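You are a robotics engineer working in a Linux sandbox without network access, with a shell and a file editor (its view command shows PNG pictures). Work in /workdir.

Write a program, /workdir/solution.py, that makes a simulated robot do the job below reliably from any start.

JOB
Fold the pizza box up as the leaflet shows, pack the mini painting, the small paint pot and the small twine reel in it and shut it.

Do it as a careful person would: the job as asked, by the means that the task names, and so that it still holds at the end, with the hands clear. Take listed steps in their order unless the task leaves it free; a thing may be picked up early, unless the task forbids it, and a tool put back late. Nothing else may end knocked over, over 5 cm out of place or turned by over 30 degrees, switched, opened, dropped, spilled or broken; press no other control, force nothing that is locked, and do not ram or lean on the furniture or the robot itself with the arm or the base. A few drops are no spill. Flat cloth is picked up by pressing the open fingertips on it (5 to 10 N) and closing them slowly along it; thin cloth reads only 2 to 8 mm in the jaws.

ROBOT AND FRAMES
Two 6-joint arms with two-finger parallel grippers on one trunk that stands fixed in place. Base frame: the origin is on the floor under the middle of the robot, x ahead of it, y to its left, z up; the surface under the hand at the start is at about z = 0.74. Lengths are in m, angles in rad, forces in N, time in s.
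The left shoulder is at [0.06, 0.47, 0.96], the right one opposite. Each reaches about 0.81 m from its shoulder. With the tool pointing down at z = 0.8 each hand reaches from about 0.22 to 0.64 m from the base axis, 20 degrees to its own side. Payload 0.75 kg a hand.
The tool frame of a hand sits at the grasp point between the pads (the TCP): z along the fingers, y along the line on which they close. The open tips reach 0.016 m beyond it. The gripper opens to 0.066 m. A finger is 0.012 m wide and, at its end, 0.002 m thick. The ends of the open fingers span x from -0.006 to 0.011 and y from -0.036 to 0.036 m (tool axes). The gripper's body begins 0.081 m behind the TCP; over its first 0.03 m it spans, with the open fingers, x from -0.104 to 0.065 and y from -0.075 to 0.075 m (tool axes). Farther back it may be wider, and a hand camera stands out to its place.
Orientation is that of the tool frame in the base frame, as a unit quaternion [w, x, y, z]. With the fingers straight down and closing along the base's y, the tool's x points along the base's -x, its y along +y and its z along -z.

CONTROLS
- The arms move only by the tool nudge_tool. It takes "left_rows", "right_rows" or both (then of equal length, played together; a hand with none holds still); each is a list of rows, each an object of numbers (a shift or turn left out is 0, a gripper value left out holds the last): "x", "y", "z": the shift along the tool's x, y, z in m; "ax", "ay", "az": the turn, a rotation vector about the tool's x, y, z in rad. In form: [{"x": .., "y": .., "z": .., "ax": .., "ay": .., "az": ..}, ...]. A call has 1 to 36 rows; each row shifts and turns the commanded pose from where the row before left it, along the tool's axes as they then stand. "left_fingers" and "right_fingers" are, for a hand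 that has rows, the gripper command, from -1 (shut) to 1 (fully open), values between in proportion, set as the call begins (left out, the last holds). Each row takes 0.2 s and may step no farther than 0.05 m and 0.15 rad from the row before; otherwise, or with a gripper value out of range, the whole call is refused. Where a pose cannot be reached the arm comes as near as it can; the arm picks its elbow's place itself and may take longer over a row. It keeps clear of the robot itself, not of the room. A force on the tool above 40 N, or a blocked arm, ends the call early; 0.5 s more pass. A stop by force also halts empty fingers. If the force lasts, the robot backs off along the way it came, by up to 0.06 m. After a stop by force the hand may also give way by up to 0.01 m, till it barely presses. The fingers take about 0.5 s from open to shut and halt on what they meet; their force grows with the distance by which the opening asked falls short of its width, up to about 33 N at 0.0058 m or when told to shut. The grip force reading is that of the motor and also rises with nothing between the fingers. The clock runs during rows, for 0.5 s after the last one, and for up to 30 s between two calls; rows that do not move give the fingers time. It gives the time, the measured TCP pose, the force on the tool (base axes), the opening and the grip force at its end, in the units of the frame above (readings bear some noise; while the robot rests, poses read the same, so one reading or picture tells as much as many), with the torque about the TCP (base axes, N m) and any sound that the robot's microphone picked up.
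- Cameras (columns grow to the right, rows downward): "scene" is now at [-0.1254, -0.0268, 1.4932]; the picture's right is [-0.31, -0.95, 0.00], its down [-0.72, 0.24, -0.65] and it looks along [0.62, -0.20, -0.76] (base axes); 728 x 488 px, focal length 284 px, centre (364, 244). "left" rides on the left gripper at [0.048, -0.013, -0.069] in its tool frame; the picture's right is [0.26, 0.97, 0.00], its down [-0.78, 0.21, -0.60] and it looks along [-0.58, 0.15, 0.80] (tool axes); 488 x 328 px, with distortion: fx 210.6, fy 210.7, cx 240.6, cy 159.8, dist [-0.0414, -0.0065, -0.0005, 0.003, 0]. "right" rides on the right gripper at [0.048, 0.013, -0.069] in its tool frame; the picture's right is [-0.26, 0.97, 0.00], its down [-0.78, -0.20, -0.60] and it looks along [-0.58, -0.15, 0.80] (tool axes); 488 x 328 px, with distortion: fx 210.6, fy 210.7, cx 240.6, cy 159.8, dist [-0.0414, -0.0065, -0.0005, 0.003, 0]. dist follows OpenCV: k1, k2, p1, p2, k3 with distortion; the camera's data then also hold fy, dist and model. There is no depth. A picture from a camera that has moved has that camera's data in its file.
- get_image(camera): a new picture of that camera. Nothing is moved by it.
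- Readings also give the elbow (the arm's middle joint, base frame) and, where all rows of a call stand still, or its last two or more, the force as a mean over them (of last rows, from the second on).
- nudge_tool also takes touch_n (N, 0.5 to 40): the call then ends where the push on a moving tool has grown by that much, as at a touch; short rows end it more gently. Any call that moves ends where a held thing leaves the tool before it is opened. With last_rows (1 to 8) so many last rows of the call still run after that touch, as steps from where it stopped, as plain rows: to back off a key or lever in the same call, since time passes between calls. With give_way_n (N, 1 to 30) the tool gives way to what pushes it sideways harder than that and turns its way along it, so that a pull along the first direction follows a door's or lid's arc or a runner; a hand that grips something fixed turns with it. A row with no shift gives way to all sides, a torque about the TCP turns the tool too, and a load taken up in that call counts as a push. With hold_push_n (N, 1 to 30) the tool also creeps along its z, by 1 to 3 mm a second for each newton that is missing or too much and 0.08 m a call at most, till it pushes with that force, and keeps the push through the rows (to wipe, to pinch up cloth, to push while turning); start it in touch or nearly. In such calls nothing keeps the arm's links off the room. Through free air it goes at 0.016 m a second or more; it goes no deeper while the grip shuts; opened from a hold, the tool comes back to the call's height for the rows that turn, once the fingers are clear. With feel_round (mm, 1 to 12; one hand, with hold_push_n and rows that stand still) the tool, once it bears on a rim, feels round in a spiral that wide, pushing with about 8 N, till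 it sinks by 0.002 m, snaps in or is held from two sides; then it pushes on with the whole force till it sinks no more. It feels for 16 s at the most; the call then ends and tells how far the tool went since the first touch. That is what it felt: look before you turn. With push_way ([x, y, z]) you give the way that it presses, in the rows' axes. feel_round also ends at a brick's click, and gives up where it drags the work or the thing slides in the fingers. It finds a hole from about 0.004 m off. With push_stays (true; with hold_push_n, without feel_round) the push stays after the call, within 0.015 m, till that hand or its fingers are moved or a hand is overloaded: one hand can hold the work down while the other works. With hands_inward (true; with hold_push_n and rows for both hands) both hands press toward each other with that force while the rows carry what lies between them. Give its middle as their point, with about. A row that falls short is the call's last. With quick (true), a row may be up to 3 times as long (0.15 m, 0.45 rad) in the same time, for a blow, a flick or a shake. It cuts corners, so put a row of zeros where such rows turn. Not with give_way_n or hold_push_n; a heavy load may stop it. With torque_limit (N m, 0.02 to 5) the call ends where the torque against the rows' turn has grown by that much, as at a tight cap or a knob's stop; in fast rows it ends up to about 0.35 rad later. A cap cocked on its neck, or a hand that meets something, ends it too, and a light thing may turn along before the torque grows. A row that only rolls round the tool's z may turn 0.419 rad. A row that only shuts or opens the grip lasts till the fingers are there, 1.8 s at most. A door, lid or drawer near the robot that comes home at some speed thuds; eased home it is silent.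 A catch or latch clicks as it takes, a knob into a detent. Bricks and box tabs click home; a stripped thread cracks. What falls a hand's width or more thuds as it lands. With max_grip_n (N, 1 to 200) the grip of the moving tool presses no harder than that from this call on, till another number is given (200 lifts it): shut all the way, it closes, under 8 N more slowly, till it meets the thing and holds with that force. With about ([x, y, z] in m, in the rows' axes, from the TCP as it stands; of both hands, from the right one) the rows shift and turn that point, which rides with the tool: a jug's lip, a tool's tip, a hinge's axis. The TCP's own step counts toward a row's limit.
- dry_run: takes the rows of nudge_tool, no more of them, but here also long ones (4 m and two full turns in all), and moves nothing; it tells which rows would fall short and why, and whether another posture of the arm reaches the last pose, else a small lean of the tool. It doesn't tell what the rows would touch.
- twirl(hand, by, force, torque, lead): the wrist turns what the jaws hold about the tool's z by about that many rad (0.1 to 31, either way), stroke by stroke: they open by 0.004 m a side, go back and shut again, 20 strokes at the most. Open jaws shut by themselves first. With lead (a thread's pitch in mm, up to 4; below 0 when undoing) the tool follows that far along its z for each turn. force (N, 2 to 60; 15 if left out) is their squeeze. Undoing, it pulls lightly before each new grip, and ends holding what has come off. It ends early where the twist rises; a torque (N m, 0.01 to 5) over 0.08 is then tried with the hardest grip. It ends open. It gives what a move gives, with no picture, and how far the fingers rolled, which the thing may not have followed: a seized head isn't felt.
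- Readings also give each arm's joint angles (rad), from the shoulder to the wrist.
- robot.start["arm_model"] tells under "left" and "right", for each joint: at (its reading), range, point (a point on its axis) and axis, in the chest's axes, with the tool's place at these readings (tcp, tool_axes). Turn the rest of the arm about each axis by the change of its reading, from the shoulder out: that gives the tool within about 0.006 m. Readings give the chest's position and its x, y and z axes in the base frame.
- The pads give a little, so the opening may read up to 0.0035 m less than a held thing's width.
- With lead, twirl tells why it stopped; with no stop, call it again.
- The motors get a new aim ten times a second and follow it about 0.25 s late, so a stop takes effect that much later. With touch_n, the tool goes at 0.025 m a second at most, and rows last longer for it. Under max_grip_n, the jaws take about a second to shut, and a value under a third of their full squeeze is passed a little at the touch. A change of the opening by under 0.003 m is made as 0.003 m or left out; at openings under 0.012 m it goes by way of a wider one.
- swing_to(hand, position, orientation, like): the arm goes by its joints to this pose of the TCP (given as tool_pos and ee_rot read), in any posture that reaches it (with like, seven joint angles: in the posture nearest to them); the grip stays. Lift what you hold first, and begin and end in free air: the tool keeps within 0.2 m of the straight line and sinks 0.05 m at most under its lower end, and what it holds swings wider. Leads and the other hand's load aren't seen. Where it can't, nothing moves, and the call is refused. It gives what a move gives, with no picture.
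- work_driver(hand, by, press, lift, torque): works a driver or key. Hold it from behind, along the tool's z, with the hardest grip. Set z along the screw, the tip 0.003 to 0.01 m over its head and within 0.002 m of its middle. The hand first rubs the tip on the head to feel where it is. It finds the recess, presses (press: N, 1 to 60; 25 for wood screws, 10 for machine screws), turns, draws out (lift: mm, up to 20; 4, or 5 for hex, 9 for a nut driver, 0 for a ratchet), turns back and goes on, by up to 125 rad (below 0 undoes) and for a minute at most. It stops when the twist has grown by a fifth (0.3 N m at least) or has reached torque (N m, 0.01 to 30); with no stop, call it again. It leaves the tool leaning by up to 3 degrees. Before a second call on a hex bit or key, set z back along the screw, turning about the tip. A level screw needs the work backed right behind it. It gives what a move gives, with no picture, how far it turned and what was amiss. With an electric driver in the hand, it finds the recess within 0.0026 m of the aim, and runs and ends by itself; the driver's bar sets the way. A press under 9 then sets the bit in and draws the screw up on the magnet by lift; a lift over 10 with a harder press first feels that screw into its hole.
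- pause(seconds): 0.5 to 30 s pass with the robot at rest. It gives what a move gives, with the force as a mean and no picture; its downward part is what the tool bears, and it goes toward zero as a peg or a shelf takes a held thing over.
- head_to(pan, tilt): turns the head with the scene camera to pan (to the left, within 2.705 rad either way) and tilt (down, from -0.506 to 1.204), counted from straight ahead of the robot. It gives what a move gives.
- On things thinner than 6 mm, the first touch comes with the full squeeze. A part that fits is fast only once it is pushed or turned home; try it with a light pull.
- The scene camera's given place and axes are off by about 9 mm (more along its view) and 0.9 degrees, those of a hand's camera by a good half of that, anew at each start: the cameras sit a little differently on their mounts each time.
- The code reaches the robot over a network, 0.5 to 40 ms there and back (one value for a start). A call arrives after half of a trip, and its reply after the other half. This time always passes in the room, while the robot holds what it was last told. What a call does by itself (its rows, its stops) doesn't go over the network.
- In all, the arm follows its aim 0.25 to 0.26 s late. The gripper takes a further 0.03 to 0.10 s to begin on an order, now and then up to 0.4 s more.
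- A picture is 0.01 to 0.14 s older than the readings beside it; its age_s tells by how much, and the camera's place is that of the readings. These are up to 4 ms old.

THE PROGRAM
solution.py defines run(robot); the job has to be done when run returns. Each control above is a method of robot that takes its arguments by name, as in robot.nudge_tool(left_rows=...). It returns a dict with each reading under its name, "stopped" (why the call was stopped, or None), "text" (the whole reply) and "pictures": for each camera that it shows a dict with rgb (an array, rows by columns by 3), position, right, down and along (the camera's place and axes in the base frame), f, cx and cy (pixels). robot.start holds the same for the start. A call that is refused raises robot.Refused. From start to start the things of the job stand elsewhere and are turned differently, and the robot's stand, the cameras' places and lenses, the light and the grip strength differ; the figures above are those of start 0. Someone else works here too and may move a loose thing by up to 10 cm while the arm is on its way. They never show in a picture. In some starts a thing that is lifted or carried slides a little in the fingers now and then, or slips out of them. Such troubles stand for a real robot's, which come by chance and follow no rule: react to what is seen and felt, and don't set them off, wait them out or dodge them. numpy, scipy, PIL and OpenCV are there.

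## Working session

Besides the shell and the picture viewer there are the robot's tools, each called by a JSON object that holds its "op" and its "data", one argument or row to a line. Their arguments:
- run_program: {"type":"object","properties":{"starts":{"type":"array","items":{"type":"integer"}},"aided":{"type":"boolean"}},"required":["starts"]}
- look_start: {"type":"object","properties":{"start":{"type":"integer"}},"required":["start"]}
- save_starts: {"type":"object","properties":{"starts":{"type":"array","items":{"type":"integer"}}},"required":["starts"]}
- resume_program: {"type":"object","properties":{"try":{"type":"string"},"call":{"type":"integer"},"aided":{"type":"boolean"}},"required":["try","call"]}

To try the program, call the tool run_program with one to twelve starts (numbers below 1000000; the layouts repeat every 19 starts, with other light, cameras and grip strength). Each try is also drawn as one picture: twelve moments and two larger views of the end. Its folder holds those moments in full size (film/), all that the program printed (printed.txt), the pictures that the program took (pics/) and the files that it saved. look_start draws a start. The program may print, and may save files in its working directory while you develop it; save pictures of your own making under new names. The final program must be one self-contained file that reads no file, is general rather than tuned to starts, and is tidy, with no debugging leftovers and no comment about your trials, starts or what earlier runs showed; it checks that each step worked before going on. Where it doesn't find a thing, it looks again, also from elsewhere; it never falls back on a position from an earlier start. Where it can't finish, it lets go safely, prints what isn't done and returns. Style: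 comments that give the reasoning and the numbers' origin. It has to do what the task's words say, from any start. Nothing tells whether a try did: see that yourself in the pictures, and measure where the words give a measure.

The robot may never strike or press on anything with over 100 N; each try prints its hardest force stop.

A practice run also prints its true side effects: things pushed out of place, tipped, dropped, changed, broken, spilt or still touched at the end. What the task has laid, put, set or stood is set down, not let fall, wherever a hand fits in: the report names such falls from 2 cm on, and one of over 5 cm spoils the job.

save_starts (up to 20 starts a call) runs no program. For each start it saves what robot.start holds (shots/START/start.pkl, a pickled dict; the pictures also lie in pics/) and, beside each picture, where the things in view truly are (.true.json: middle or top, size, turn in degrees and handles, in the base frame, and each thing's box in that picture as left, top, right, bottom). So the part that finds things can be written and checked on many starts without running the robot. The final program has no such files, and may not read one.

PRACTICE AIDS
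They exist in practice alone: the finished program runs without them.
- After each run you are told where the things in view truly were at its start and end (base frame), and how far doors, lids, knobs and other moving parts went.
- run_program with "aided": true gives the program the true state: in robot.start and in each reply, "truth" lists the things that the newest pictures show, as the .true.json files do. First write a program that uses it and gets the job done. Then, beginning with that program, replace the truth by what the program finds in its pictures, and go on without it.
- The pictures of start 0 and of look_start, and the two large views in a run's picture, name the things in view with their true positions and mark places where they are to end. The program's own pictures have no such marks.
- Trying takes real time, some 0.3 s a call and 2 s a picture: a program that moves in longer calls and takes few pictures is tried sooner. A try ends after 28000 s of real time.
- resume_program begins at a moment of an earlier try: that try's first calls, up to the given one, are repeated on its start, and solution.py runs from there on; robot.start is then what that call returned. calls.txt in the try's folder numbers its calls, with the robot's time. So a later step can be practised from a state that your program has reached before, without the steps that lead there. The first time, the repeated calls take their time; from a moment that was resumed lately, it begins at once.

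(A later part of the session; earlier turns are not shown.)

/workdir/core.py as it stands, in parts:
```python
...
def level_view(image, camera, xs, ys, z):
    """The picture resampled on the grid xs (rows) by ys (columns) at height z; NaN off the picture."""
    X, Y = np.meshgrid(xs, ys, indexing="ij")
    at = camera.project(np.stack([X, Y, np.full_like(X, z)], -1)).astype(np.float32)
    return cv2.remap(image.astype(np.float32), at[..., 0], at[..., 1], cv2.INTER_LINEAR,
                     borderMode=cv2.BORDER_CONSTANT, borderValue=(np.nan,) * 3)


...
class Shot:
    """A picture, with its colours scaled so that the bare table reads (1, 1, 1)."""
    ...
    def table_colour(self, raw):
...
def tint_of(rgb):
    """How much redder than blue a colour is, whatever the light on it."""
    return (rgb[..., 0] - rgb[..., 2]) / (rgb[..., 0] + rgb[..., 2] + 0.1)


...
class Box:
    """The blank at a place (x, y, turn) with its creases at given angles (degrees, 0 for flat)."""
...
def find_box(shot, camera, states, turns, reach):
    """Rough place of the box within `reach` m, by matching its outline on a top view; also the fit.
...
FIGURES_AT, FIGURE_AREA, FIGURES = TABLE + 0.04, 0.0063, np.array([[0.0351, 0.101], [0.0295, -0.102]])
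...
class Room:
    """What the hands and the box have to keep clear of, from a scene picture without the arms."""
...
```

```bash
cd /workdir && cat ends.py; ls runs/129_start588/pics runs/129_start588; cat runs/129_start588/printed.txt; cat runs/129_start588/calls.txt
```

```text
import sys,glob,json,cv2,numpy as np
ims=[]
for d in sorted(glob.glob('runs/%s_start*'%sys.argv[1])):
    f=sorted(glob.glob(d+'/pics/*_scene.png'),key=lambda s:int(s.split('/')[-1].split('_')[0]))[-1]
    im=cv2.imread(f); c=json.load(open(f[:-4]+'.json'))
    # find the card
    b,g,r=[im[...,k].astype(float) for k in range(3)]
    m=((r-b)/(r+b+1)>0.1)&(g<0.9*r)&(r>60)
    m[:110]=0; m[:,:150]=0; m[:,600:]=0
    m=cv2.morphologyEx(m.astype(np.uint8),cv2.MORPH_OPEN,np.ones((9,9),np.uint8))
    n,l,st,ce=cv2.connectedComponentsWithStats(m); k=1+np.argmax(st[1:,4]); x,y=ce[k]
    s=0.36; M=np.array([[s,0,x-s*200],[0,s,y-s*150]])
    o=cv2.warpAffine(im,M,(400,300),flags=cv2.INTER_CUBIC|cv2.WARP_INVERSE_MAP)
    cv2.putText(o,d.split('start')[1],(4,18),0,0.6,(0,0,255),2); ims.append(o)
ims+=[ims[0]*0]*(-len(ims)%4)
cv2.imwrite('tmp/ends.png',np.vstack([np.hstack(ims[i:i+4]) for i in range(0,len(ims),4)]))
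runs/129_start588:
calls.txt
film
film.png
pics
printed.txt
solution.py

runs/129_start588/pics:
000_left.json
000_left.png
000_right.json
000_right.png
000_scene.json
000_scene.png
003_scene.json
003_scene.png
005_scene.json
005_scene.png
007_scene.json
007_scene.png
009_scene.json
009_scene.png
012_scene.json
012_scene.png
014_scene.json
014_scene.png
016_scene.json
016_scene.png
018_scene.json
018_scene.png
021_scene.json
021_scene.png
023_scene.json
023_scene.png
025_scene.json
025_scene.png
027_scene.json
027_scene.png
Trouble with finding the blank: the blank, the tray and the leaflet were not all found
Trouble with finding the blank: the blank, the tray and the leaflet were not all found
Trouble with finding the blank: the blank, the tray and the leaflet were not all found
Not done: finding the blank, the far side wall, the near side wall, the near back ear, the far back ear, the far front ear, the near front ear, the front wall, the inner wall, the far wing, the near wing, the flap, the back wall, the packing, shutting the lid
1 1.9 s swing_to
2 3.8 s swing_to
3 3.9 s get_image
4 6.2 s head_to
5 6.3 s get_image
6 8.8 s head_to
7 8.8 s get_image
8 11.6 s head_to
9 11.6 s get_image
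10 13.7 s swing_to
11 14.4 s swing_to
12 14.4 s get_image
13 17.0 s head_to
14 17.0 s get_image
15 19.5 s head_to
16 19.5 s get_image
17 22.3 s head_to
18 22.4 s get_image
19 24.4 s swing_to
20 25.2 s swing_to
21 25.2 s get_image
22 27.7 s head_to
23 27.8 s get_image
24 30.2 s head_to
25 30.2 s get_image
26 33.0 s head_to
27 33.1 s get_image
```

```bash
cd /workdir && cat src/a_base.py src/c_box.py
```

```text
"""Folds a pizza box from its flat blank as the leaflet shows, packs three things in it and shuts it.

The blank is known as a set of hinged panels. Before any work the errors of the cameras and of the
joint readings are measured on it. Every fold is then made with poses in the box's own frame, the
panels' angles are measured on new pictures, and what fell short is done again."""

import collections
import contextlib
import itertools
import re

import cv2
import numpy as np
from scipy.ndimage import map_coordinates
from scipy.spatial.transform import Rotation

MM = 0.001
TABLE = 0.74                    # height of the table top (given)
CARD = 0.003                    # thickness of the card
HANDS = ("left", "right")
UP = np.array([0.0, 0.0, 1.0])


class Stuck(Exception):
    """A step could not be done; the message says which."""


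class Stopped(Exception):
    """A move ended early or could not be made."""


class Slipped(Stopped):
    """A move ended early because something left the jaws; the argument is the rest of the move."""


# ---------------------------------------------------------------- geometry

def unit(v):
    v = np.asarray(v, float)
    return v / (np.linalg.norm(v, axis=-1, keepdims=True) + 1e-12)


def rot(v):
    """Rotation matrix of a rotation vector."""
    return cv2.Rodrigues(np.array(v, float))[0]


def rotvec(R):
    return Rotation.from_matrix(R).as_rotvec()


def turn_in_plane(a, i, j):
    """Rotation matrices, one for each angle in a, that turn axis i toward axis j."""
    R = np.zeros(np.shape(a) + (3, 3))
    R[..., 3 - i - j, 3 - i - j] = 1
    R[..., i, i] = R[..., j, j] = np.cos(a)
    R[..., j, i] = np.sin(a)
    R[..., i, j] = -np.sin(a)
    return R


def rot_z(a):
    return turn_in_plane(a, 0, 1)


def rot_y(a):
    return turn_in_plane(a, 2, 0)


def wrap(a):
    return (a + np.pi) % (2 * np.pi) - np.pi


def sind(a):
    return np.sin(np.radians(a))


def cosd(a):
    return np.cos(np.radians(a))


def tool_axes(along, closing):
    """Orientation of a tool whose fingers point `along` and close on `closing`."""
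    z = unit(along)
    y = unit(closing - z * np.dot(closing, z))
    return np.column_stack([np.cross(y, z), y, z])


DOWN = tool_axes(-UP, np.array([0.0, 1.0, 0.0]))


# ---------------------------------------------------------------- cameras

class Camera:
    """Pinhole camera with lens distortion; R's columns are right, down and along."""

    def __init__(self, R, t, lens):
        self.R, self.t, self.lens = R, t, lens

    @staticmethod
    def of(picture):
        axes = np.array([picture["right"], picture["down"], picture["along"]], float).T
        u, _, vt = np.linalg.svd(axes)
        lens = (picture["f"], picture.get("fy", picture["f"]), picture["cx"], picture["cy"],
                *picture.get("dist", np.zeros(5)))
        return Camera(u @ vt, np.array(picture["position"], float), lens)

    def moved(self, x):
        """The camera shifted by x[:3] and turned by the rotation vector x[3:]."""
        return Camera(rot(x[3:]) @ self.R, self.t + x[:3], self.lens)

    def carried(self, p, R):
        """The camera, given in a frame, as seen from outside that frame (p, R)."""
        return Camera(R @ self.R, p + R @ self.t, self.lens)

    def depth(self, points):
        return (points - self.t) @ self.R[:, 2]

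    def project(self, points):
        fx, fy, cx, cy, k1, k2, p1, p2, k3 = self.lens
        q = (np.asarray(points, float) - self.t) @ self.R
        z = np.maximum(q[..., 2], 1e-3)
        x, y = q[..., 0] / z, q[..., 1] / z
        r2 = np.minimum(x * x + y * y, 3.0)     # beyond this the lens polynomial folds back
        g = 1 + r2 * (k1 + r2 * (k2 + r2 * k3))
        return np.stack([fx * (x * g + 2 * p1 * x * y + p2 * (r2 + 2 * x * x)) + cx,
                         fy * (y * g + 2 * p2 * x * y + p1 * (r2 + 2 * y * y)) + cy], -1)

    def rays(self, pixels):
        fx, fy, cx, cy = self.lens[:4]
        K = np.array([[fx, 0, cx], [0, fy, cy], [0, 0, 1.0]])
        pixels = np.asarray(pixels, float).reshape(-1, 1, 2)
        xy = cv2.undistortPoints(pixels, K, np.array(self.lens[4:], float))[:, 0]
        return np.column_stack([xy, np.ones(len(xy))]) @ self.R.T

    def on_level(self, pixels, z):
        """Where the pixels' rays meet the level plane at height z."""
        d = self.rays(pixels)
        return self.t + d * ((z - self.t[2]) / np.minimum(d[:, 2], -1e-3))[:, None]


def level_view(image, camera, xs, ys, z):
    """The picture resampled on the grid xs (rows) by ys (columns) at height z; NaN off the picture."""
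    X, Y = np.meshgrid(xs, ys, indexing="ij")
    at = camera.project(np.stack([X, Y, np.full_like(X, z)], -1)).astype(np.float32)
    return cv2.remap(image.astype(np.float32), at[..., 0], at[..., 1], cv2.INTER_LINEAR,
                     borderMode=cv2.BORDER_CONSTANT, borderValue=(np.nan,) * 3)


def profiles(image, at, tangent, normal, steps):
    """Image values across edges: one row an edge point, averaged over 3 px along the edge."""
    xy = at[:, None] + normal[:, None] * steps[None, :, None]
    return sum(map_coordinates(image, [xy[..., 1] + k * tangent[:, 1:], xy[..., 0] + k * tangent[:, :1]],
                               order=1, mode="nearest") for k in (-1, 0, 1)) / 3


def peaks(score, steps):
    """Place (to a fraction of a step) and height of each row's highest true peak."""
    inner = score[:, 1:-1]
    is_peak = (inner >= score[:, :-2]) & (inner >= score[:, 2:]) & (score[:, :-2] > 0) & (score[:, 2:] > 0)
    heights = np.where(is_peak, inner, 0)
    i = heights.argmax(1) + 1
    rows = np.arange(len(i))
    a, b, c = score[rows, i - 1], score[rows, i], score[rows, i + 1]
    fraction = np.clip(0.5 * (a - c) / np.minimum(a - 2 * b + c, -1e-9), -1, 1)
    return steps[i] + fraction * (steps[1] - steps[0]), heights[rows, i - 1]


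def robust_fit(residuals, start, scale, steps):
    """Gauss-Newton steps with Cauchy weights. residuals(x) gives (measurements, priors)."""
    x = np.array(start, float)
    for _ in range(steps):
        r, prior = residuals(x)
        weights = np.r_[1 / np.sqrt(1 + (r / scale) ** 2), np.ones(len(prior))]
        now = np.r_[r, prior]
        J = np.column_stack([np.concatenate(residuals(x + d)) - now for d in np.eye(len(x)) * 1e-5]) / 1e-5
        step = np.linalg.lstsq(J * weights[:, None], -now * weights, rcond=None)[0]
        x += step
        if np.abs(step).max() < 2e-5:
            break
    return x


class Shot:
    """A picture, with its colours scaled so that the bare table reads (1, 1, 1)."""

    def __init__(self, name, picture, joints=None, width=None):
        self.name, self.joints, self.width = name, joints, width
        self.given = Camera.of(picture)
        raw = np.asarray(picture["rgb"], np.float32)
        self.rgb = raw / self.table_colour(raw)
        smooth = cv2.GaussianBlur(self.rgb, (0, 0), 0.65)
        self.light = smooth.mean(-1)    # table 1, card 0.8 and less in shade, robot under 0.4
        self.tint = tint_of(smooth)     # card 0.15 to 0.25, table and robot 0, tray -0.08

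    def table_colour(self, raw):
        # Of the bright pixels that look onto the work area, the table's are the least brown
        # ones but for the bluish tray, which is darker.
        rows, cols = np.mgrid[2:raw.shape[0]:6, 2:raw.shape[1]:6].reshape(2, -1)
        spots = self.given.on_level(np.column_stack([cols, rows]), TABLE)
        seen = raw[rows, cols]
        near = (spots[:, 0] > 0.15) & (spots[:, 0] < 0.75) & (np.abs(spots[:, 1] + 0.1) < 0.6)
        seen = seen[near] if near.sum() > 100 else seen
        seen = seen[seen.mean(1) > 0.7 * np.percentile(seen.mean(1), 90)]
        brown = np.log((seen[:, 0] + 1) / (seen[:, 2] + 1))
        return np.median(seen[brown < np.percentile(brown, 10) + 0.12], 0) + 1

    def shows(self, pixels, margin=4):
        rows, cols = self.light.shape
        return ((pixels > margin) & (pixels < np.array([cols, rows]) - 1 - margin)).all(-1)


def tint_of(rgb):
    """How much redder than blue a colour is, whatever the light on it."""
    return (rgb[..., 0] - rgb[..., 2]) / (rgb[..., 0] + rgb[..., 2] + 0.1)


def best_match(votes, xs, ys, shapes):
    """Slides each of shapes {turn: square array} over a top view. Best (x, y, turn) and its score."""
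    best = (None, -np.inf)
    for turn, shape in shapes.items():
        score = cv2.filter2D(votes.astype(np.float32), -1, shape.astype(np.float32),
                             borderType=cv2.BORDER_CONSTANT) / shape[shape > 0].sum()
        i, j = np.unravel_index(score.argmax(), score.shape)
        if score[i, j] > best[1]:
            best = (np.array([xs[i], ys[j], turn]), float(score[i, j]))
    return best


def drawn(polygons, cell, half):
    """The polygons (m, about the middle) filled in on a square top view of 2 half + 1 cells."""
    shape = np.zeros((2 * half + 1,) * 2, np.uint8)
    for corners in polygons:
        corners = np.round((corners[:, 1::-1] / cell + half) * 16).astype(np.int32)
        cv2.fillPoly(shape, [corners], 1, shift=4)
    return shape


def disc(cells):
    return cv2.getStructuringElement(cv2.MORPH_ELLIPSE, (2 * cells + 1,) * 2)


def ringed(shape, cells):
    """1 on the shape and -1 on a ring round it."""
    return 2.0 * shape - cv2.dilate(shape, disc(cells))


# ---------------------------------------------------------------- the box

def _panels():
    """The blank's panels in mm, measured on hand-camera pictures of the flat blank.

    The box's frame lies on the table under the middle of the bottom: v (its y) points to the
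    front wall, u (its x) to the side that is far from the robot. Each entry: parent, two points
    of the crease (walking from the first to the second, the panel lies to the left), outline."""
    def whole(half):
        return half + [(-u, v) for u, v in reversed(half)]

    panels = {
        "bottom": (None, None, whole([(91.6, 96.5), (91.6, -96.5)])),
        "front": ("bottom", ((-90, 96.5), (90, 96.5)), whole([(92.7, 144.7), (92.7, 96.5)])),
        "top": ("front", ((-90, 144.7), (90, 144.7)), whole([(88.7, 151.0), (88.9, 144.7)])),
        "inner": ("top", ((-90, 151.0), (90, 151.0)),
                  whole([(34.5, 198.3), (34.5, 201.2), (67.5, 201.2), (67.5, 198.3), (86.2, 198.3),
                         (88.7, 151.0)])),
        "back": ("bottom", ((90, -96.5), (-90, -96.5)), whole([(92.0, -96.5), (92.0, -144.4)])),
        "lid": ("back", ((90, -144.4), (-90, -144.4)), whole([(87.0, -144.4), (87.0, -327.4)])),
        "flap": ("lid", ((90, -327.4), (-90, -327.4)), whole([(82.5, -327.4), (70.6, -367.6)])),
    }
    far = {
        "side": ("bottom", ((91.6, 90), (91.6, -90)),
                 [(91.6, 93.2), (139.6, 93.2), (139.6, -93.2), (91.6, -93.2)]),
        "front ear": ("side", ((90, 93.2), (140, 93.2)),
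                      [(94.8, 93.2), (94.8, 153.7), (128, 153.7), (137.8, 134.5), (137.8, 93.2)]),
        "back ear": ("side", ((140, -93.2), (90, -93.2)),
                     [(137.7, -93.2), (137.7, -128.6), (127.8, -148.2), (94.8, -148.2), (94.8, -93.2)]),
        "wing": ("lid", ((87, -150), (87, -320)),
                 [(87, -150.4), (98.4, -154.5), (111, -166.5), (120, -180), (127, -194.4), (127, -305.3),
                  (87, -321.4)]),
    }
    for name, (parent, crease, outline) in far.items():
        for end, s in (("far ", 1), ("near ", -1)):
            panels[end + name] = (end + parent if parent in far else parent,
                                  [(s * u, v) for u, v in crease][::s],
                                  [(s * u, v) for u, v in outline][::s])
    return panels


def _flat(points, z=0.0):
    """Points of the flat blank (mm) in m, z counted from the middle of the card."""
    return np.column_stack([np.array(points, float) * MM, np.full(len(points), z)])


PANELS = _panels()
NAMES = list(PANELS)
OUTLINES = [_flat(outline) for _, _, outline in PANELS.values()]
HINGES = [(NAMES.index(parent), _flat(crease)) for parent, crease, _ in list(PANELS.values())[1:]]

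# Which panel lies where on the flat blank (0 for none, else its number and 1), in 0.3 mm cells.
MAP_CELL, MAP_HALF = 0.0003, 1240
PANEL_MAP = np.max([drawn([outline], MAP_CELL, MAP_HALF) * np.uint8(k + 1)
                    for k, outline in enumerate(OUTLINES)], axis=0)


def panel_at(u, v):
    i, j = (np.clip(x / MAP_CELL + MAP_HALF + 0.5, 0, 2 * MAP_HALF).astype(int) for x in (u, v))
    return PANEL_MAP[i, j].astype(int) - 1


def _samples(lines):
    """Points 5 mm apart on lines (panel, start, end): the points, 1 mm steps along, their panels."""
    found = [(a + unit(b - a) * s, unit(b - a) * MM, k) for k, a, b in lines
             for s in np.arange(0.003, np.linalg.norm(b - a) - 0.002, 0.005)]
    return tuple(np.array(column) for column in zip(*found))


EDGES = _samples((k, a + UP * z, b + UP * z) for k, outline in enumerate(OUTLINES)
                 for a, b in zip(outline, np.roll(outline, -1, 0)) for z in (CARD / 2, -CARD / 2))
# The front's crease is broken by the slots, and the roll's two creases blur into one.
CREASES = _samples((k, a + (b - a) * 0.08 + UP * CARD / 2, b + (a - b) * 0.08 + UP * CARD / 2)
                   for k, (_, (a, b)) in enumerate(HINGES, 1) if NAMES[k] not in ("front", "top", "inner"))


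class Box:
    """The blank at a place (x, y, turn) with its creases at given angles (degrees, 0 for flat)."""

    def __init__(self, place, angles=None):
        self.place = np.array(place, float)
        self.angles = np.zeros(len(NAMES)) if angles is None else angles
        self.R, self.origin = rot_z(place[2]), np.array([place[0], place[1], TABLE])
        turns, shifts = [self.R], [self.origin + UP * CARD / 2]
        for angle, (parent, (a, b)) in zip(self.angles[1:], HINGES):
            turns.append(turns[parent] @ rot(unit(b - a) * np.radians(angle)) if angle else turns[parent])
            shifts.append(shifts[parent] + (turns[parent] - turns[-1]) @ a)
        self.turns, self.shifts = np.array(turns), np.array(shifts)

    def __getitem__(self, name):
        return self.angles[NAMES.index(name)]

    def bent(self, angles):
        new = self.angles.copy()
        new[[NAMES.index(name) for name in angles]] = list(angles.values())
        return Box(self.place, new)

    def points(self, flat, panels):
        """Points of the flat blank, on the given panels, in the base frame."""
        return (self.turns[panels] @ flat[:, :, None])[:, :, 0] + self.shifts[panels]

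    def cloud(self):
        """Points all over the card, about 2 cm apart."""
        u, v = np.mgrid[-0.14:0.141:0.02, -0.36:0.21:0.02].reshape(2, -1)
        on = panel_at(u, v) >= 0
        return self.points(np.vstack([EDGES[0][::4], np.column_stack([u, v, 0 * u])[on]]),
                           np.r_[EDGES[2][::4], panel_at(u, v)[on]])

    def cast(self, eye, rays):
        """The panel that each ray meets first (-1 for none), and after how many ray lengths."""
        start = ((eye - self.shifts)[:, None] @ self.turns).astype(np.float32)
< truncated lines 359-377 >
...ng the box

Fit = collections.namedtuple("Fit", "score box play share")
ALL_PANELS = np.ones(len(NAMES), bool)
CARD_TINT = 0.08            # halfway between the table's and the card's


def card_votes(rgb):
    """1 where a picture shows card and -1 where it shows something else; dark or unseen spots abstain."""
    light, tint = rgb.mean(-1), tint_of(rgb)
    card = (light > 0.2) & (tint > CARD_TINT) & (tint < 0.33) & (rgb[..., 1] < 0.94 * rgb[..., 0])
    return card.astype(float) - ((light > 0.5) & (tint < 0.05))


def covered(votes, camera, box):
    """The sum of the votes in the box's silhouette."""
    mask = np.zeros(votes.shape, np.uint8)
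    for k, outline in enumerate(OUTLINES):
        corners = camera.project(box.points(outline, [k] * len(outline)))
        cv2.fillPoly(mask, [np.round(corners * 16).astype(np.int32)], 1, shift=4)
    return votes[mask > 0].sum()


def find_box(shot, camera, states, turns, reach):
    """Rough place of the box within `reach` m, by matching its outline on a top view; also the fit.

    states are boxes at the place expected, folded in each way that it may be."""
    cell, half, box = 0.004, 115, states[0]
    steps = np.arange(-reach - 0.4, reach + 0.4, cell)
    xs, ys = box.place[0] + steps, box.place[1] + steps
    votes = card_votes(level_view(shot.rgb, camera, xs, ys, TABLE + CARD))
    corners = np.vstack(OUTLINES), np.repeat(np.arange(len(NAMES)), [len(each) for each in OUTLINES])
    shapes = {}
    for turn in box.place[2] + np.radians(turns):
        bands = []
        for state in states:
            points = Box([*box.place[:2], turn], state.angles).points(*corners)
            shadow = camera.on_level(camera.project(points), TABLE + CARD) - box.origin
            shape = drawn([shadow[corners[1] == k] for k in range(len(NAMES))], cell, half)
            bands.append(ringed(shape, 3) - cv2.erode(shape, disc(3)))
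        shapes[turn] = np.where(np.ptp(bands, axis=0) == 0, bands[0], 0)    # only what all states share
    place, fit = best_match(votes, xs, ys, shapes)
    return Box(place, box.angles), fit


def edge_frames(camera, points, ahead):
    """Pixels of edge points, with each edge's direction and normal in the picture."""
    at = camera.project(points)
    tangent = unit(camera.project(ahead) - at)
    return at, tangent, np.column_stack([tangent[:, 1], -tangent[:, 0]])


class Matches:
    """The box's edges as found in a shot, within `reach` px of where the camera should see them."""

    def __init__(self, shot, camera, box, reach, panels=ALL_PANELS):
        parts = [self.borders(shot, camera, box, reach, panels)]
        if shot.name != "scene" and reach <= 8:         # creases are faint: trust them only when close
            parts.append(self.creases(shot, camera, box, reach, panels))
        flat, owners, pixels, normals, heights, stakes = (np.concatenate(part) for part in zip(*parts))
        found = heights > 0.06
        self.flat, self.owners = flat[found], owners[found]
        self.pixels, self.normals = pixels[found], normals[found]
        self.stakes, self.missed = stakes[found], stakes[~found].sum()  # what it counts if an edge is not there

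    @staticmethod
    def in_view(shot, camera, box, samples, panels):
        flat, step, owners = (column[panels[samples[2]]] for column in samples)
        points = box.points(flat, owners)
        seen = shot.shows(camera.project(points)) & (camera.depth(points) > 0.03)
        return flat[seen], owners[seen], points[seen], box.points(flat + step, owners)[seen]

    def borders(self, shot, camera, box, reach, panels):
        flat, owners, points, ahead = self.in_view(shot, camera, box, EDGES, panels)
        # An edge is a border where a ray 0.5 mm to one side meets its panel, and rays 0.5 mm and
        # 3 px to the other side go on for at least 6 mm.
        rays = points - camera.t
        far = np.linalg.norm(rays, axis=1)
        aside = unit(np.cross(ahead - points, rays))
        (met_a, far_a), (met_b, far_b) = (box.cast(camera.t, rays + aside * s) for s in (0.0005, -0.0005))
        past = 1 + 0.006 / far
        out_a = (met_b == owners) & (far_a > past) & (met_a != owners)
        use = np.flatnonzero(out_a | (met_a == owners) & (far_b > past) & (met_b != owners))
        outside = (aside * np.where(out_a, 3, -3)[:, None] * (far / camera.lens[0])[:, None])[use]
        behind, beyond = box.cast(camera.t, rays[use] + outside)
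        wide = beyond > past[use]
        use, outside, on_card = use[wide], outside[wide], behind[wide] >= 0
        at, tangent, normal = edge_frames(camera, points[use], ahead[use])
        normal *= np.sign(((camera.project(points[use] + outside) - at) * normal).sum(1))[:, None]

        steps = np.arange(-reach - 3, reach + 3.1, 0.5)
        light, tint = (profiles(image, at, tangent, normal, steps) for image in (shot.light, shot.tint))
        inner, outer = light[:, 4:-8], light[:, 8:-4]
        card_in, card_out = tint[:, :-12] > CARD_TINT, tint[:, 12:] > CARD_TINT
        # In the card's shadow the table is no lighter than the card, but still not brown.
        step = np.maximum(outer - inner, 0) + tint[:, 4:-8] - tint[:, 8:-4]
        on_table = step * (card_in & ~card_out & (light[:, 12:] > 0.35))
        shaded = 0.7 * np.abs(outer - inner) / (outer + inner + 0.2) * (card_in & card_out)
        shift, height = peaks(np.where(on_card[:, None], shaded, on_table), steps[6:-6])
        # Card before card often shows no edge, and the robot (dark and grey) may hide any.
        middle = len(steps) // 2
        hidden = ((light < 0.45) & (tint < CARD_TINT))[:, [middle - 6, middle + 6]].any(1)
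        return flat[use], owners[use], at + normal * shift[:, None], normal, height, np.where(on_card, 0.2, 1) * ~hidden

    def creases(self, shot, camera, box, reach, panels):
        flat, owners, points, ahead = self.in_view(shot, camera, box, CREASES, panels & (abs(box.angles) < 8))
        rays = points - camera.t
        use = (box.cast(camera.t, rays)[1] > 0.97) & ((rays * box.turns[owners][:, :, 2]).sum(1) < 0)
        at, tangent, normal = edge_frames(camera, points[use], ahead[use])
        steps = np.arange(-reach - 4, reach + 4.1, 0.5)
        light, tint = (profiles(image, at, tangent, normal, steps) for image in (shot.light, shot.tint))
        valley = np.minimum(light[:, :-16], light[:, 16:]) - light[:, 8:-8]
        shift, height = peaks(3 * valley * (np.minimum(tint[:, :-16], tint[:, 16:]) > CARD_TINT), steps[8:-8])
        return flat[use], owners[use], at + normal * shift[:, None], normal, height, np.zeros(len(at))

    def misfit(self, camera, box):
        return ((camera.project(box.points(self.flat, self.owners)) - self.pixels) * self.normals).sum(1)

    def tally(self, camera, box, within=1.0):
        """How many edge points are where they should be, and how many are not."""
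        good = np.abs(self.misfit(camera, box)) < within
        return np.array([good.sum(), self.missed + self.stakes[~good].sum()])


def fit_camera_to_box(shot, camera, box, reaches):
    """The camera's pose as the box shows it, and the number of edge points that agree."""
    for reach in reaches:
        found = Matches(shot, camera, box, reach)
        spread = np.r_[[0.02] * 3, [0.1] * 3] / max(1, reach / 4)
        camera = camera.moved(robust_fit(lambda x: (found.misfit(camera.moved(x), box), x / spread),
                                         np.zeros(6), max(0.4, reach / 6), 6))
    return camera, found.tally(camera, box)[0]


def match_fingers(shot, camera, reach):
    """Finds the hand's own fingers (dark on light); camera is given in the tool frame."""
    points, directions, sides = finger_outline(shot.width)
    at, tangent, normal = edge_frames(camera, points, points + directions * MM)
    normal = -normal * sides[:, None]
    steps = np.arange(-reach - 2, reach + 2.1, 0.5)
    light = profiles(shot.light, at, tangent, normal, steps)
    shift, height = peaks((light[:, 6:-2] - light[:, 2:-6]) * (light[:, :-8] < 0.45), steps[4:-4])
    found = height > 0.12
    return points[found], (at + normal * shift[:, None])[found], normal[found]


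def fingers_in(shots, camera, reach):
    """The function that tells how far the fingers in the shots lie from where a camera sees them."""
    points, pixels, normals = map(np.concatenate, zip(*[match_fingers(s, camera, reach) for s in shots]))
    return lambda camera: ((camera.project(points) - pixels) * normals).sum(1)


# Expected errors (given: about 9 mm and 0.9 degrees for the scene camera, half of that for a
# hand's, 2 to 6 degrees for the hand), per pixel of misfit. After the survey a joint's error
# still changes by some thousandths of a radian from posture to posture.
SCENE_SPREAD = np.r_[[0.009] * 3, [0.016] * 3]
MOUNT_SPREAD = SCENE_SPREAD * 0.6
JOINT_SPREAD = np.array([0.03, 0.015, 0.015, 0.06, 0.06, 0.06])
JOINT_PLAY = np.array([0.003, 0.002, 0.002, 0.003, 0.003, 0.003])
SHARED = 0.3        # the points in a hand's picture share their errors, so they count as far fewer


def fit_mount(arm, shots):
    """Where the hand's camera sits, as the fingers in its pictures show it."""
    fits = []
    for dx, dy in ((0, 0), (5, 0), (-5, 0), (0, 5), (0, -5)):
        x = np.array([dx, dy, 0, 0, 0, 0]) * MM
        for reach in (20, 10, 5, 2):
            misfit = fingers_in(shots, arm.given_camera.moved(x), reach)
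            x = robust_fit(lambda x: (misfit(arm.given_camera.moved(x)), x / MOUNT_SPREAD),
                           x, max(0.4, reach / 6), 6)
        fits.append(((np.abs(misfit(arm.given_camera.moved(x))) < 0.7).sum(), x))
    return max(fits, key=lambda fit: fit[0])[1]


def calibrate(arms, above, camera, box, views):
    """Fits the flat blank's place, the scene camera and both arms' errors to all pictures at once.

    views holds (a hand's shot, its camera as the blank shows it). Sets the arms' errors and
    returns the scene camera's error, the box and the median misfit in px."""
    found = [(shot, Matches(shot, seen, box, 2)) for shot, seen in views]
    from_above = Matches(above, camera, box, 2)
    fingers = [fingers_in([s for s, _ in views if s.name == arm.name], arm.given_camera.moved(arm.mount), 2)
               for arm in arms.values()]

    def residuals(x):
        box, scene = Box(x[:3]), x[3:9]
        r, prior = [from_above.misfit(above.given.moved(scene), box)], [scene / SCENE_SPREAD]
        for arm, misfit, own in zip(arms.values(), fingers, x[9:].reshape(-1, 12)):
            arm.usual_offsets, arm.mount = own[:6], own[6:]
            r.append(2 * misfit(arm.given_camera.moved(arm.mount)))
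            r += [SHARED * matches.misfit(arm.camera(shot.joints + own[:6]), box)
                  for shot, matches in found if shot.name == arm.name]
            prior += [own[:6] / JOINT_SPREAD, arm.mount / MOUNT_SPREAD]
        return np.concatenate(r), np.concatenate(prior)

    x = np.concatenate([box.place, camera.t - above.given.t, rotvec(camera.R @ above.given.R.T)]
                       + [np.r_[arm.usual_offsets, arm.mount] for arm in arms.values()])
    for scale in (5, 0.6):
        x = robust_fit(residuals, x, scale, 5)
    return x[3:9], Box(x[:3]), np.median(np.abs(residuals(x)[0]))


LOCKED = {"front", "top", "inner", "far side", "near side", "far front ear", "near front ear"}     # by the tabs


def track(box, above, camera, guesses, arm=None, near=None):
    """The box as the scene camera's shot `above` and a hand's shot `near` show it.

    guesses lists the states {crease: angle} that the creases just worked on may be in. Returns
    the box, the arm's errors in this posture and the share of the edges that were found."""
    worked = {name for guess in guesses for name in guess}
    moving = carried_by(worked)
    # Folded creases give by some degrees when their neighbours are worked on; flat and locked ones don't.
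    giving = moving | (box.angles != 0) & ~(np.isin(NAMES, list(LOCKED)) & (box["top"] + box["inner"] > 175))
    # Edges that are found say nothing of card that is left unexplained: 8 px of that count as one edge point.
    votes = card_votes(above.rgb) / 8

    def matches(box, play, reach, panels):
        # A pixel of the scene camera covers about three of a hand's.
        return [Matches(shot, seen, box, reach * k, panels) for k, (shot, seen) in zip((1, 2), views(play))]

    def views(play):
        return [(above, camera)] + ([(near, arm.camera(near.joints + arm.usual_offsets + play))] if arm else [])

    def judged(found, box, play, within):
        good, bad = sum(each.tally(seen, box, within) for each, (_, seen) in zip(found, views(play)))
        return Fit(good - bad + covered(votes, camera, box), box, play, good / (good + bad + 1))

    def refine(box, play, reaches, panels):
        loose = np.flatnonzero(panels & giving)
        spread = np.r_[0.05, 0.05, 0.2, [0.2 if NAMES[k] in worked else 0.05 for k in loose], JOINT_PLAY]
        before = np.r_[box.place, np.radians(box.angles[loose]), np.zeros(6)]
        x = np.r_[before[:-6], play]

        def state(x):
            angles = box.angles.copy()
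            angles[loose] = np.degrees(x[3:-6])
            return Box(x[:3], angles), x[-6:]

        def residuals(x):
            now, play = state(x)
            r = [weight * each.misfit(seen, now)
                 for weight, each, (_, seen) in zip((1, 2 * SHARED), found, views(play))]
            return np.concatenate(r), (x - before) / spread

        for reach in reaches:
            found = matches(*state(x), reach, panels)
            x = robust_fit(residuals, x, max(0.4, reach / 4), 3)
        return judged(found, *state(x), 1.0)

    def fit_at(place):
        _, placed, play, _ = refine(Box(place, box.angles), np.zeros(6), (4, 2), ~moving)
        # Seen from one side, two angles of a panel can give nearly the same outline: try up to three.
        ranked = sorted((placed.bent(guess) for guess in guesses),
                        key=lambda bent: -judged(matches(bent, play, 1.5, moving), bent, play, 3.0).score)
        starts = []
        for bent in ranked or [placed]:
            if len(starts) < 3 and all(np.abs(bent.angles - other.angles).max() > 15 for other in starts):
                starts.append(bent)
        return max((refine(start, play, (3, 2, 1.5), ALL_PANELS) for start in starts), key=lambda fit: fit.score)

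    turns = np.arange(-24, 25, 2)
    states = [box] + [box.bent(guess) for guess in guesses[::max(1, len(guesses) // 5)]]
    fits = [fit_at(find_box(above, camera, states, turns, 0.12)[0].place)]
    if fits[0].share < 0.8:     # something else that is brown, like the table's edge, may have misled it
        again, _ = find_box(above, camera, [Box(box.place, fits[0].box.angles)], turns, 0.12)
        fits += [fit_at(box.place), refine(again, np.zeros(6), (4, 2, 1.5), ALL_PANELS)]
    return max(fits, key=lambda fit: fit.score)[1:]
```

View /workdir/runs/129_start588/pics/003_scene.png

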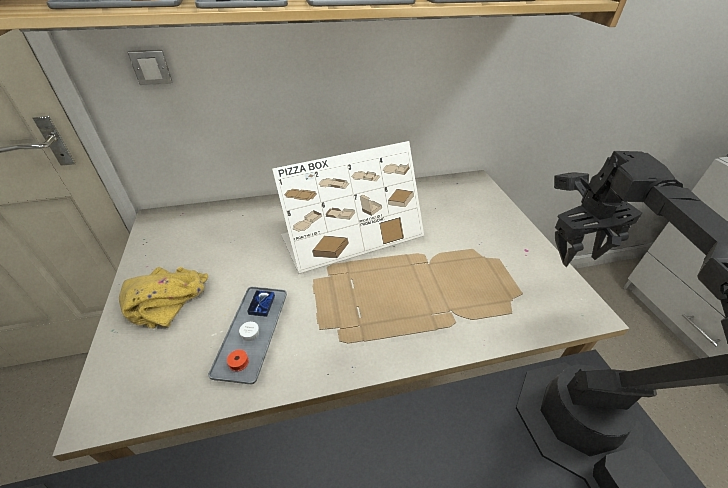

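```bash
cd /workdir && cat > t_find.py <<'E'
import sys,glob,json,cv2,numpy as np
from core import *
def load(f):
    c=json.load(open(f[:-4]+'.json')); c['rgb']=cv2.imread(f)[...,::-1]; return c
for f in sys.argv[1:]:
    p=load(f)
    above=Shot('scene',p)
    box,fit=find_box(above,above.given,[Box([0.4,-0.1,0])],np.arange(-60,61,2),0.35)
    room=Room(above,above.given,box)
    print(f,np.round(box.place,3),round(fit,2),room.tray if room.tray is None else room.tray.round(3),room.leaflet if room.leaflet is None else room.leaflet.round(3),above.table_colour(np.asarray(p['rgb'],np.float32)))
E
python3 t_find.py runs/129_start588/pics/00[3579]_scene.png; cat runs/129_start588/pics/003_scene.json
```

```text
runs/129_start588/pics/003_scene.png [ 0.478 -0.234 -0.035] 0.79 [ 0.427  0.129 -0.314] None [197. 194. 180.]
runs/129_start588/pics/005_scene.png [ 0.47  -0.234 -0.035] 0.76 [ 0.421  0.126 -0.314] None [202. 200. 184.]
runs/129_start588/pics/007_scene.png [ 0.478 -0.234 -0.035] 0.77 [ 0.427  0.129 -0.314] None [199. 196. 181.]
runs/129_start588/pics/009_scene.png [ 0.47  -0.234 -0.035] 0.74 [ 0.412  0.126 -0.314] None [206. 204. 188.]
{"position": [-0.115, -0.0213, 1.5001], "right": [-0.2253, -0.9743, 0.0], "down": [-0.6701, 0.155, -0.7259], "along": [0.7072, -0.1635, -0.6878], "f": 369.1, "cx": 364.0, "cy": 244.0, "age_s": 0.042}
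```

```bash
cd /workdir && cat > t_leaf.py <<'E'
import sys,glob,json,cv2,numpy as np
from core import *
def load(f):
    c=json.load(open(f[:-4]+'.json')); c['rgb']=cv2.imread(f)[...,::-1]; return c
fs=sorted(glob.glob('runs/12[89]_start*/pics/003_scene.png')+glob.glob('runs/117_start*/pics/003_scene.png'))
for f in fs:
    p=load(f)
    above=Shot('scene',p)
    view=level_view(above.rgb,above.given,Room.XS,Room.YS,FIGURES_AT)
    _,_,sizes,mid=cv2.connectedComponentsWithStats((tint_of(view)>0.12).astype(np.uint8))
    spots=mid[:,::-1]*Room.CELL+[Room.XS[0],Room.YS[0]]
    a=sizes[:,4]*Room.CELL**2/FIGURE_AREA
    k=(a>0.5)&(a<2)
    s=spots[k]
    print(f.split('/')[1],int(f.split('start')[1].split('/')[0])%19,[(np.round(x,3).tolist(),round(float(y),2)) for x,y in zip(s,a[k])],[round(float(np.linalg.norm(x-y)),3) for x,y in itertools.combinations(s,2)])
E
python3 t_leaf.py; ls shots | head -50
```

```text
117_start190 0 [([0.583, -0.29], 1.01), ([0.606, -0.09], 1.08), ([0.728, -0.386], 0.64), ([0.903, -0.048], 0.73)] [0.202, 0.174, 0.402, 0.32, 0.3, 0.381]
117_start191 1 [([0.603, -0.165], 1.02), ([0.626, 0.039], 1.07), ([0.755, -0.249], 0.65), ([0.927, 0.099], 0.51)] [0.205, 0.174, 0.417, 0.316, 0.307, 0.387]
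117_start192 2 [([0.583, -0.032], 1.1), ([0.591, -0.234], 1.02), ([0.746, -0.319], 0.66), ([0.869, 0.03], 0.78)] [0.202, 0.33, 0.293, 0.177, 0.383, 0.37]
117_start193 3 [([0.616, -0.388], 0.99), ([0.617, -0.187], 1.04), ([0.771, -0.497], 0.63), ([0.907, -0.172], 0.67)] [0.201, 0.189, 0.362, 0.346, 0.291, 0.352]
117_start195 5 [([0.512, -0.342], 0.94), ([0.53, -0.139], 0.99), ([0.653, -0.449], 0.61), ([0.819, -0.114], 0.68)] [0.204, 0.177, 0.383, 0.333, 0.29, 0.374]
117_start196 6 [([0.633, -0.318], 1.19), ([0.653, -0.107], 1.26), ([0.799, -0.425], 0.77)] [0.211, 0.198, 0.35]
117_start199 9 [([0.518, -0.249], 0.93), ([0.545, -0.051], 0.96), ([0.656, -0.346], 0.59), ([0.833, -0.016], 0.65)] [0.2, 0.168, 0.391, 0.315, 0.29, 0.375]
117_start201 11 [([0.681, -0.293], 1.04), ([0.686, -0.087], 1.07), ([0.852, -0.388], 0.67)] [0.206, 0.196, 0.344]
117_start205 15 [([0.53, -0.237], 1.01), ([0.533, -0.031], 1.05), ([0.681, -0.333], 0.64), ([0.822, 0.022], 0.73)] [0.207, 0.179, 0.391, 0.337, 0.294, 0.382]
117_start206 16 [([0.608, -0.196], 1.07), ([0.611, 0.009], 1.14), ([0.765, -0.279], 0.7), ([0.911, 0.08], 0.81)] [0.206, 0.177, 0.411, 0.327, 0.309, 0.388]
117_start207 17 [([0.578, -0.179], 0.98), ([0.613, 0.017], 1.04), ([0.72, -0.269], 0.62), ([0.917, 0.06], 0.63)] [0.199, 0.168, 0.415, 0.306, 0.307, 0.383]
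117_start208 18 [([0.699, -0.113], 1.11), ([0.729, -0.315], 1.04), ([0.908, -0.402], 0.68)] [0.204, 0.357, 0.199]
128_start382 2 [([0.578, -0.023], 1.14), ([0.579, -0.224], 1.03), ([0.734, -0.31], 0.66), ([0.875, 0.037], 0.84)] [0.2, 0.326, 0.303, 0.177, 0.395, 0.375]
128_start383 3 [([0.605, -0.184], 1.01), ([0.607, -0.383], 0.97), ([0.762, -0.489], 0.63), ([0.894, -0.164], 0.67)] [0.199, 0.343, 0.29, 0.188, 0.362, 0.351]
128_start384 4 [([0.58, -0.04], 0.95), ([0.612, -0.236], 0.89), ([0.775, -0.311], 0.58), ([0.854, 0.033], 0.63)] [0.199, 0.334, 0.284, 0.18, 0.362, 0.353]
128_start385 5 [([0.522, -0.351], 0.93), ([0.538, -0.147], 0.99), ([0.663, -0.457], 0.6), ([0.825, -0.12], 0.68)] [0.205, 0.176, 0.381, 0.334, 0.288, 0.373]
128_start387 7 [([0.577, -0.097], 1.0), ([0.594, -0.299], 0.93), ([0.754, -0.388], 0.61), ([0.86, -0.041], 0.68)] [0.203, 0.341, 0.288, 0.183, 0.37, 0.363]
128_start388 8 [([0.57, -0.162], 0.94), ([0.57, 0.039], 0.98), ([0.722, -0.241], 0.59), ([0.856, 0.115], 0.67)] [0.202, 0.171, 0.398, 0.319, 0.296, 0.38]
128_start390 10 [([0.608, -0.267], 1.04), ([0.615, -0.067], 1.11), ([0.76, -0.357], 0.67), ([0.91, -0.018], 0.77)] [0.2, 0.177, 0.392, 0.325, 0.299, 0.371]
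128_start392 12 [([0.567, -0.001], 1.02), ([0.574, -0.203], 0.97), ([0.725, -0.281], 0.6), ([0.846, 0.074], 0.67)] [0.202, 0.322, 0.289, 0.171, 0.388, 0.375]
128_start393 13 [([0.604, -0.125], 1.08), ([0.624, -0.326], 1.02), ([0.791, -0.424], 0.64), ([0.895, -0.083], 0.72)] [0.203, 0.353, 0.294, 0.193, 0.363, 0.356]
128_start394 14 [([0.573, -0.359], 1.02), ([0.59, -0.155], 1.05), ([0.721, -0.472], 0.65), ([0.884, -0.137], 0.71)] [0.206, 0.185, 0.383, 0.343, 0.295, 0.373]
128_start396 16 [([0.611, -0.226], 1.08), ([0.617, -0.021], 1.13), ([0.773, -0.314], 0.69), ([0.923, 0.037], 0.67)] [0.204, 0.185, 0.408, 0.331, 0.311, 0.381]
128_start397 17 [([0.587, -0.209], 0.99), ([0.619, -0.008], 1.05), ([0.735, -0.302], 0.64), ([0.924, 0.029], 0.54)] [0.203, 0.175, 0.413, 0.316, 0.307, 0.382]
129_start570 0 [([0.573, -0.278], 1.03), ([0.597, -0.075], 1.11), ([0.718, -0.373], 0.67), ([0.899, -0.03], 0.77)] [0.205, 0.173, 0.41, 0.322, 0.306, 0.388]
129_start571 1 [([0.605, -0.182], 1.05), ([0.63, 0.023], 1.1), ([0.754, -0.272], 0.67), ([0.927, 0.071], 0.52)] [0.207, 0.174, 0.409, 0.32, 0.301, 0.384]
129_start572 2 [([0.573, -0.037], 1.01), ([0.58, -0.24], 0.96), ([0.738, -0.329], 0.63), ([0.864, 0.022], 0.68)] [0.203, 0.335, 0.297, 0.182, 0.386, 0.372]
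129_start573 3 [([0.629, -0.423], 1.1), ([0.632, -0.215], 1.13), ([0.794, -0.541], 0.72)] [0.208, 0.203, 0.364]
129_start575 5 [([0.507, -0.366], 0.98), ([0.529, -0.162], 1.03), ([0.644, -0.481], 0.61), ([0.813, -0.152], 0.67)] [0.205, 0.179, 0.373, 0.339, 0.284, 0.37]
129_start576 6 [([0.616, -0.341], 1.1), ([0.636, -0.134], 1.12), ([0.775, -0.449], 0.68)] [0.208, 0.192, 0.344]
129_start578 8 [([0.58, 0.044], 1.02), ([0.587, -0.16], 0.98), ([0.742, -0.237], 0.61), ([0.863, 0.123], 0.68)] [0.204, 0.324, 0.294, 0.173, 0.395, 0.38]
129_start579 9 [([0.525, -0.243], 0.98), ([0.552, -0.045], 1.04), ([0.665, -0.337], 0.61), ([0.847, -0.0], 0.71)] [0.2, 0.169, 0.403, 0.314, 0.298, 0.383]
129_start581 11 [([0.623, -0.275], 0.94), ([0.638, -0.075], 1.0), ([0.773, -0.366], 0.58)] [0.201, 0.175, 0.321]
129_start584 14 [([0.555, -0.333], 0.98), ([0.569, -0.135], 1.05), ([0.702, -0.435], 0.64), ([0.863, -0.106], 0.73)] [0.199, 0.179, 0.383, 0.327, 0.295, 0.365]
129_start585 15 [([0.505, -0.211], 0.95), ([0.51, -0.008], 1.0), ([0.646, -0.301], 0.61), ([0.783, 0.047], 0.69)] [0.204, 0.167, 0.38, 0.323, 0.278, 0.375]
129_start588 18 [([0.639, -0.098], 0.95), ([0.667, -0.285], 0.87), ([0.825, -0.361], 0.54), ([0.907, -0.041], 0.6)] [0.189, 0.322, 0.275, 0.175, 0.343, 0.33]
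0
1
10
11
12
13
14
15
16
17
18
2
3
4
5
6
7
8
9
```

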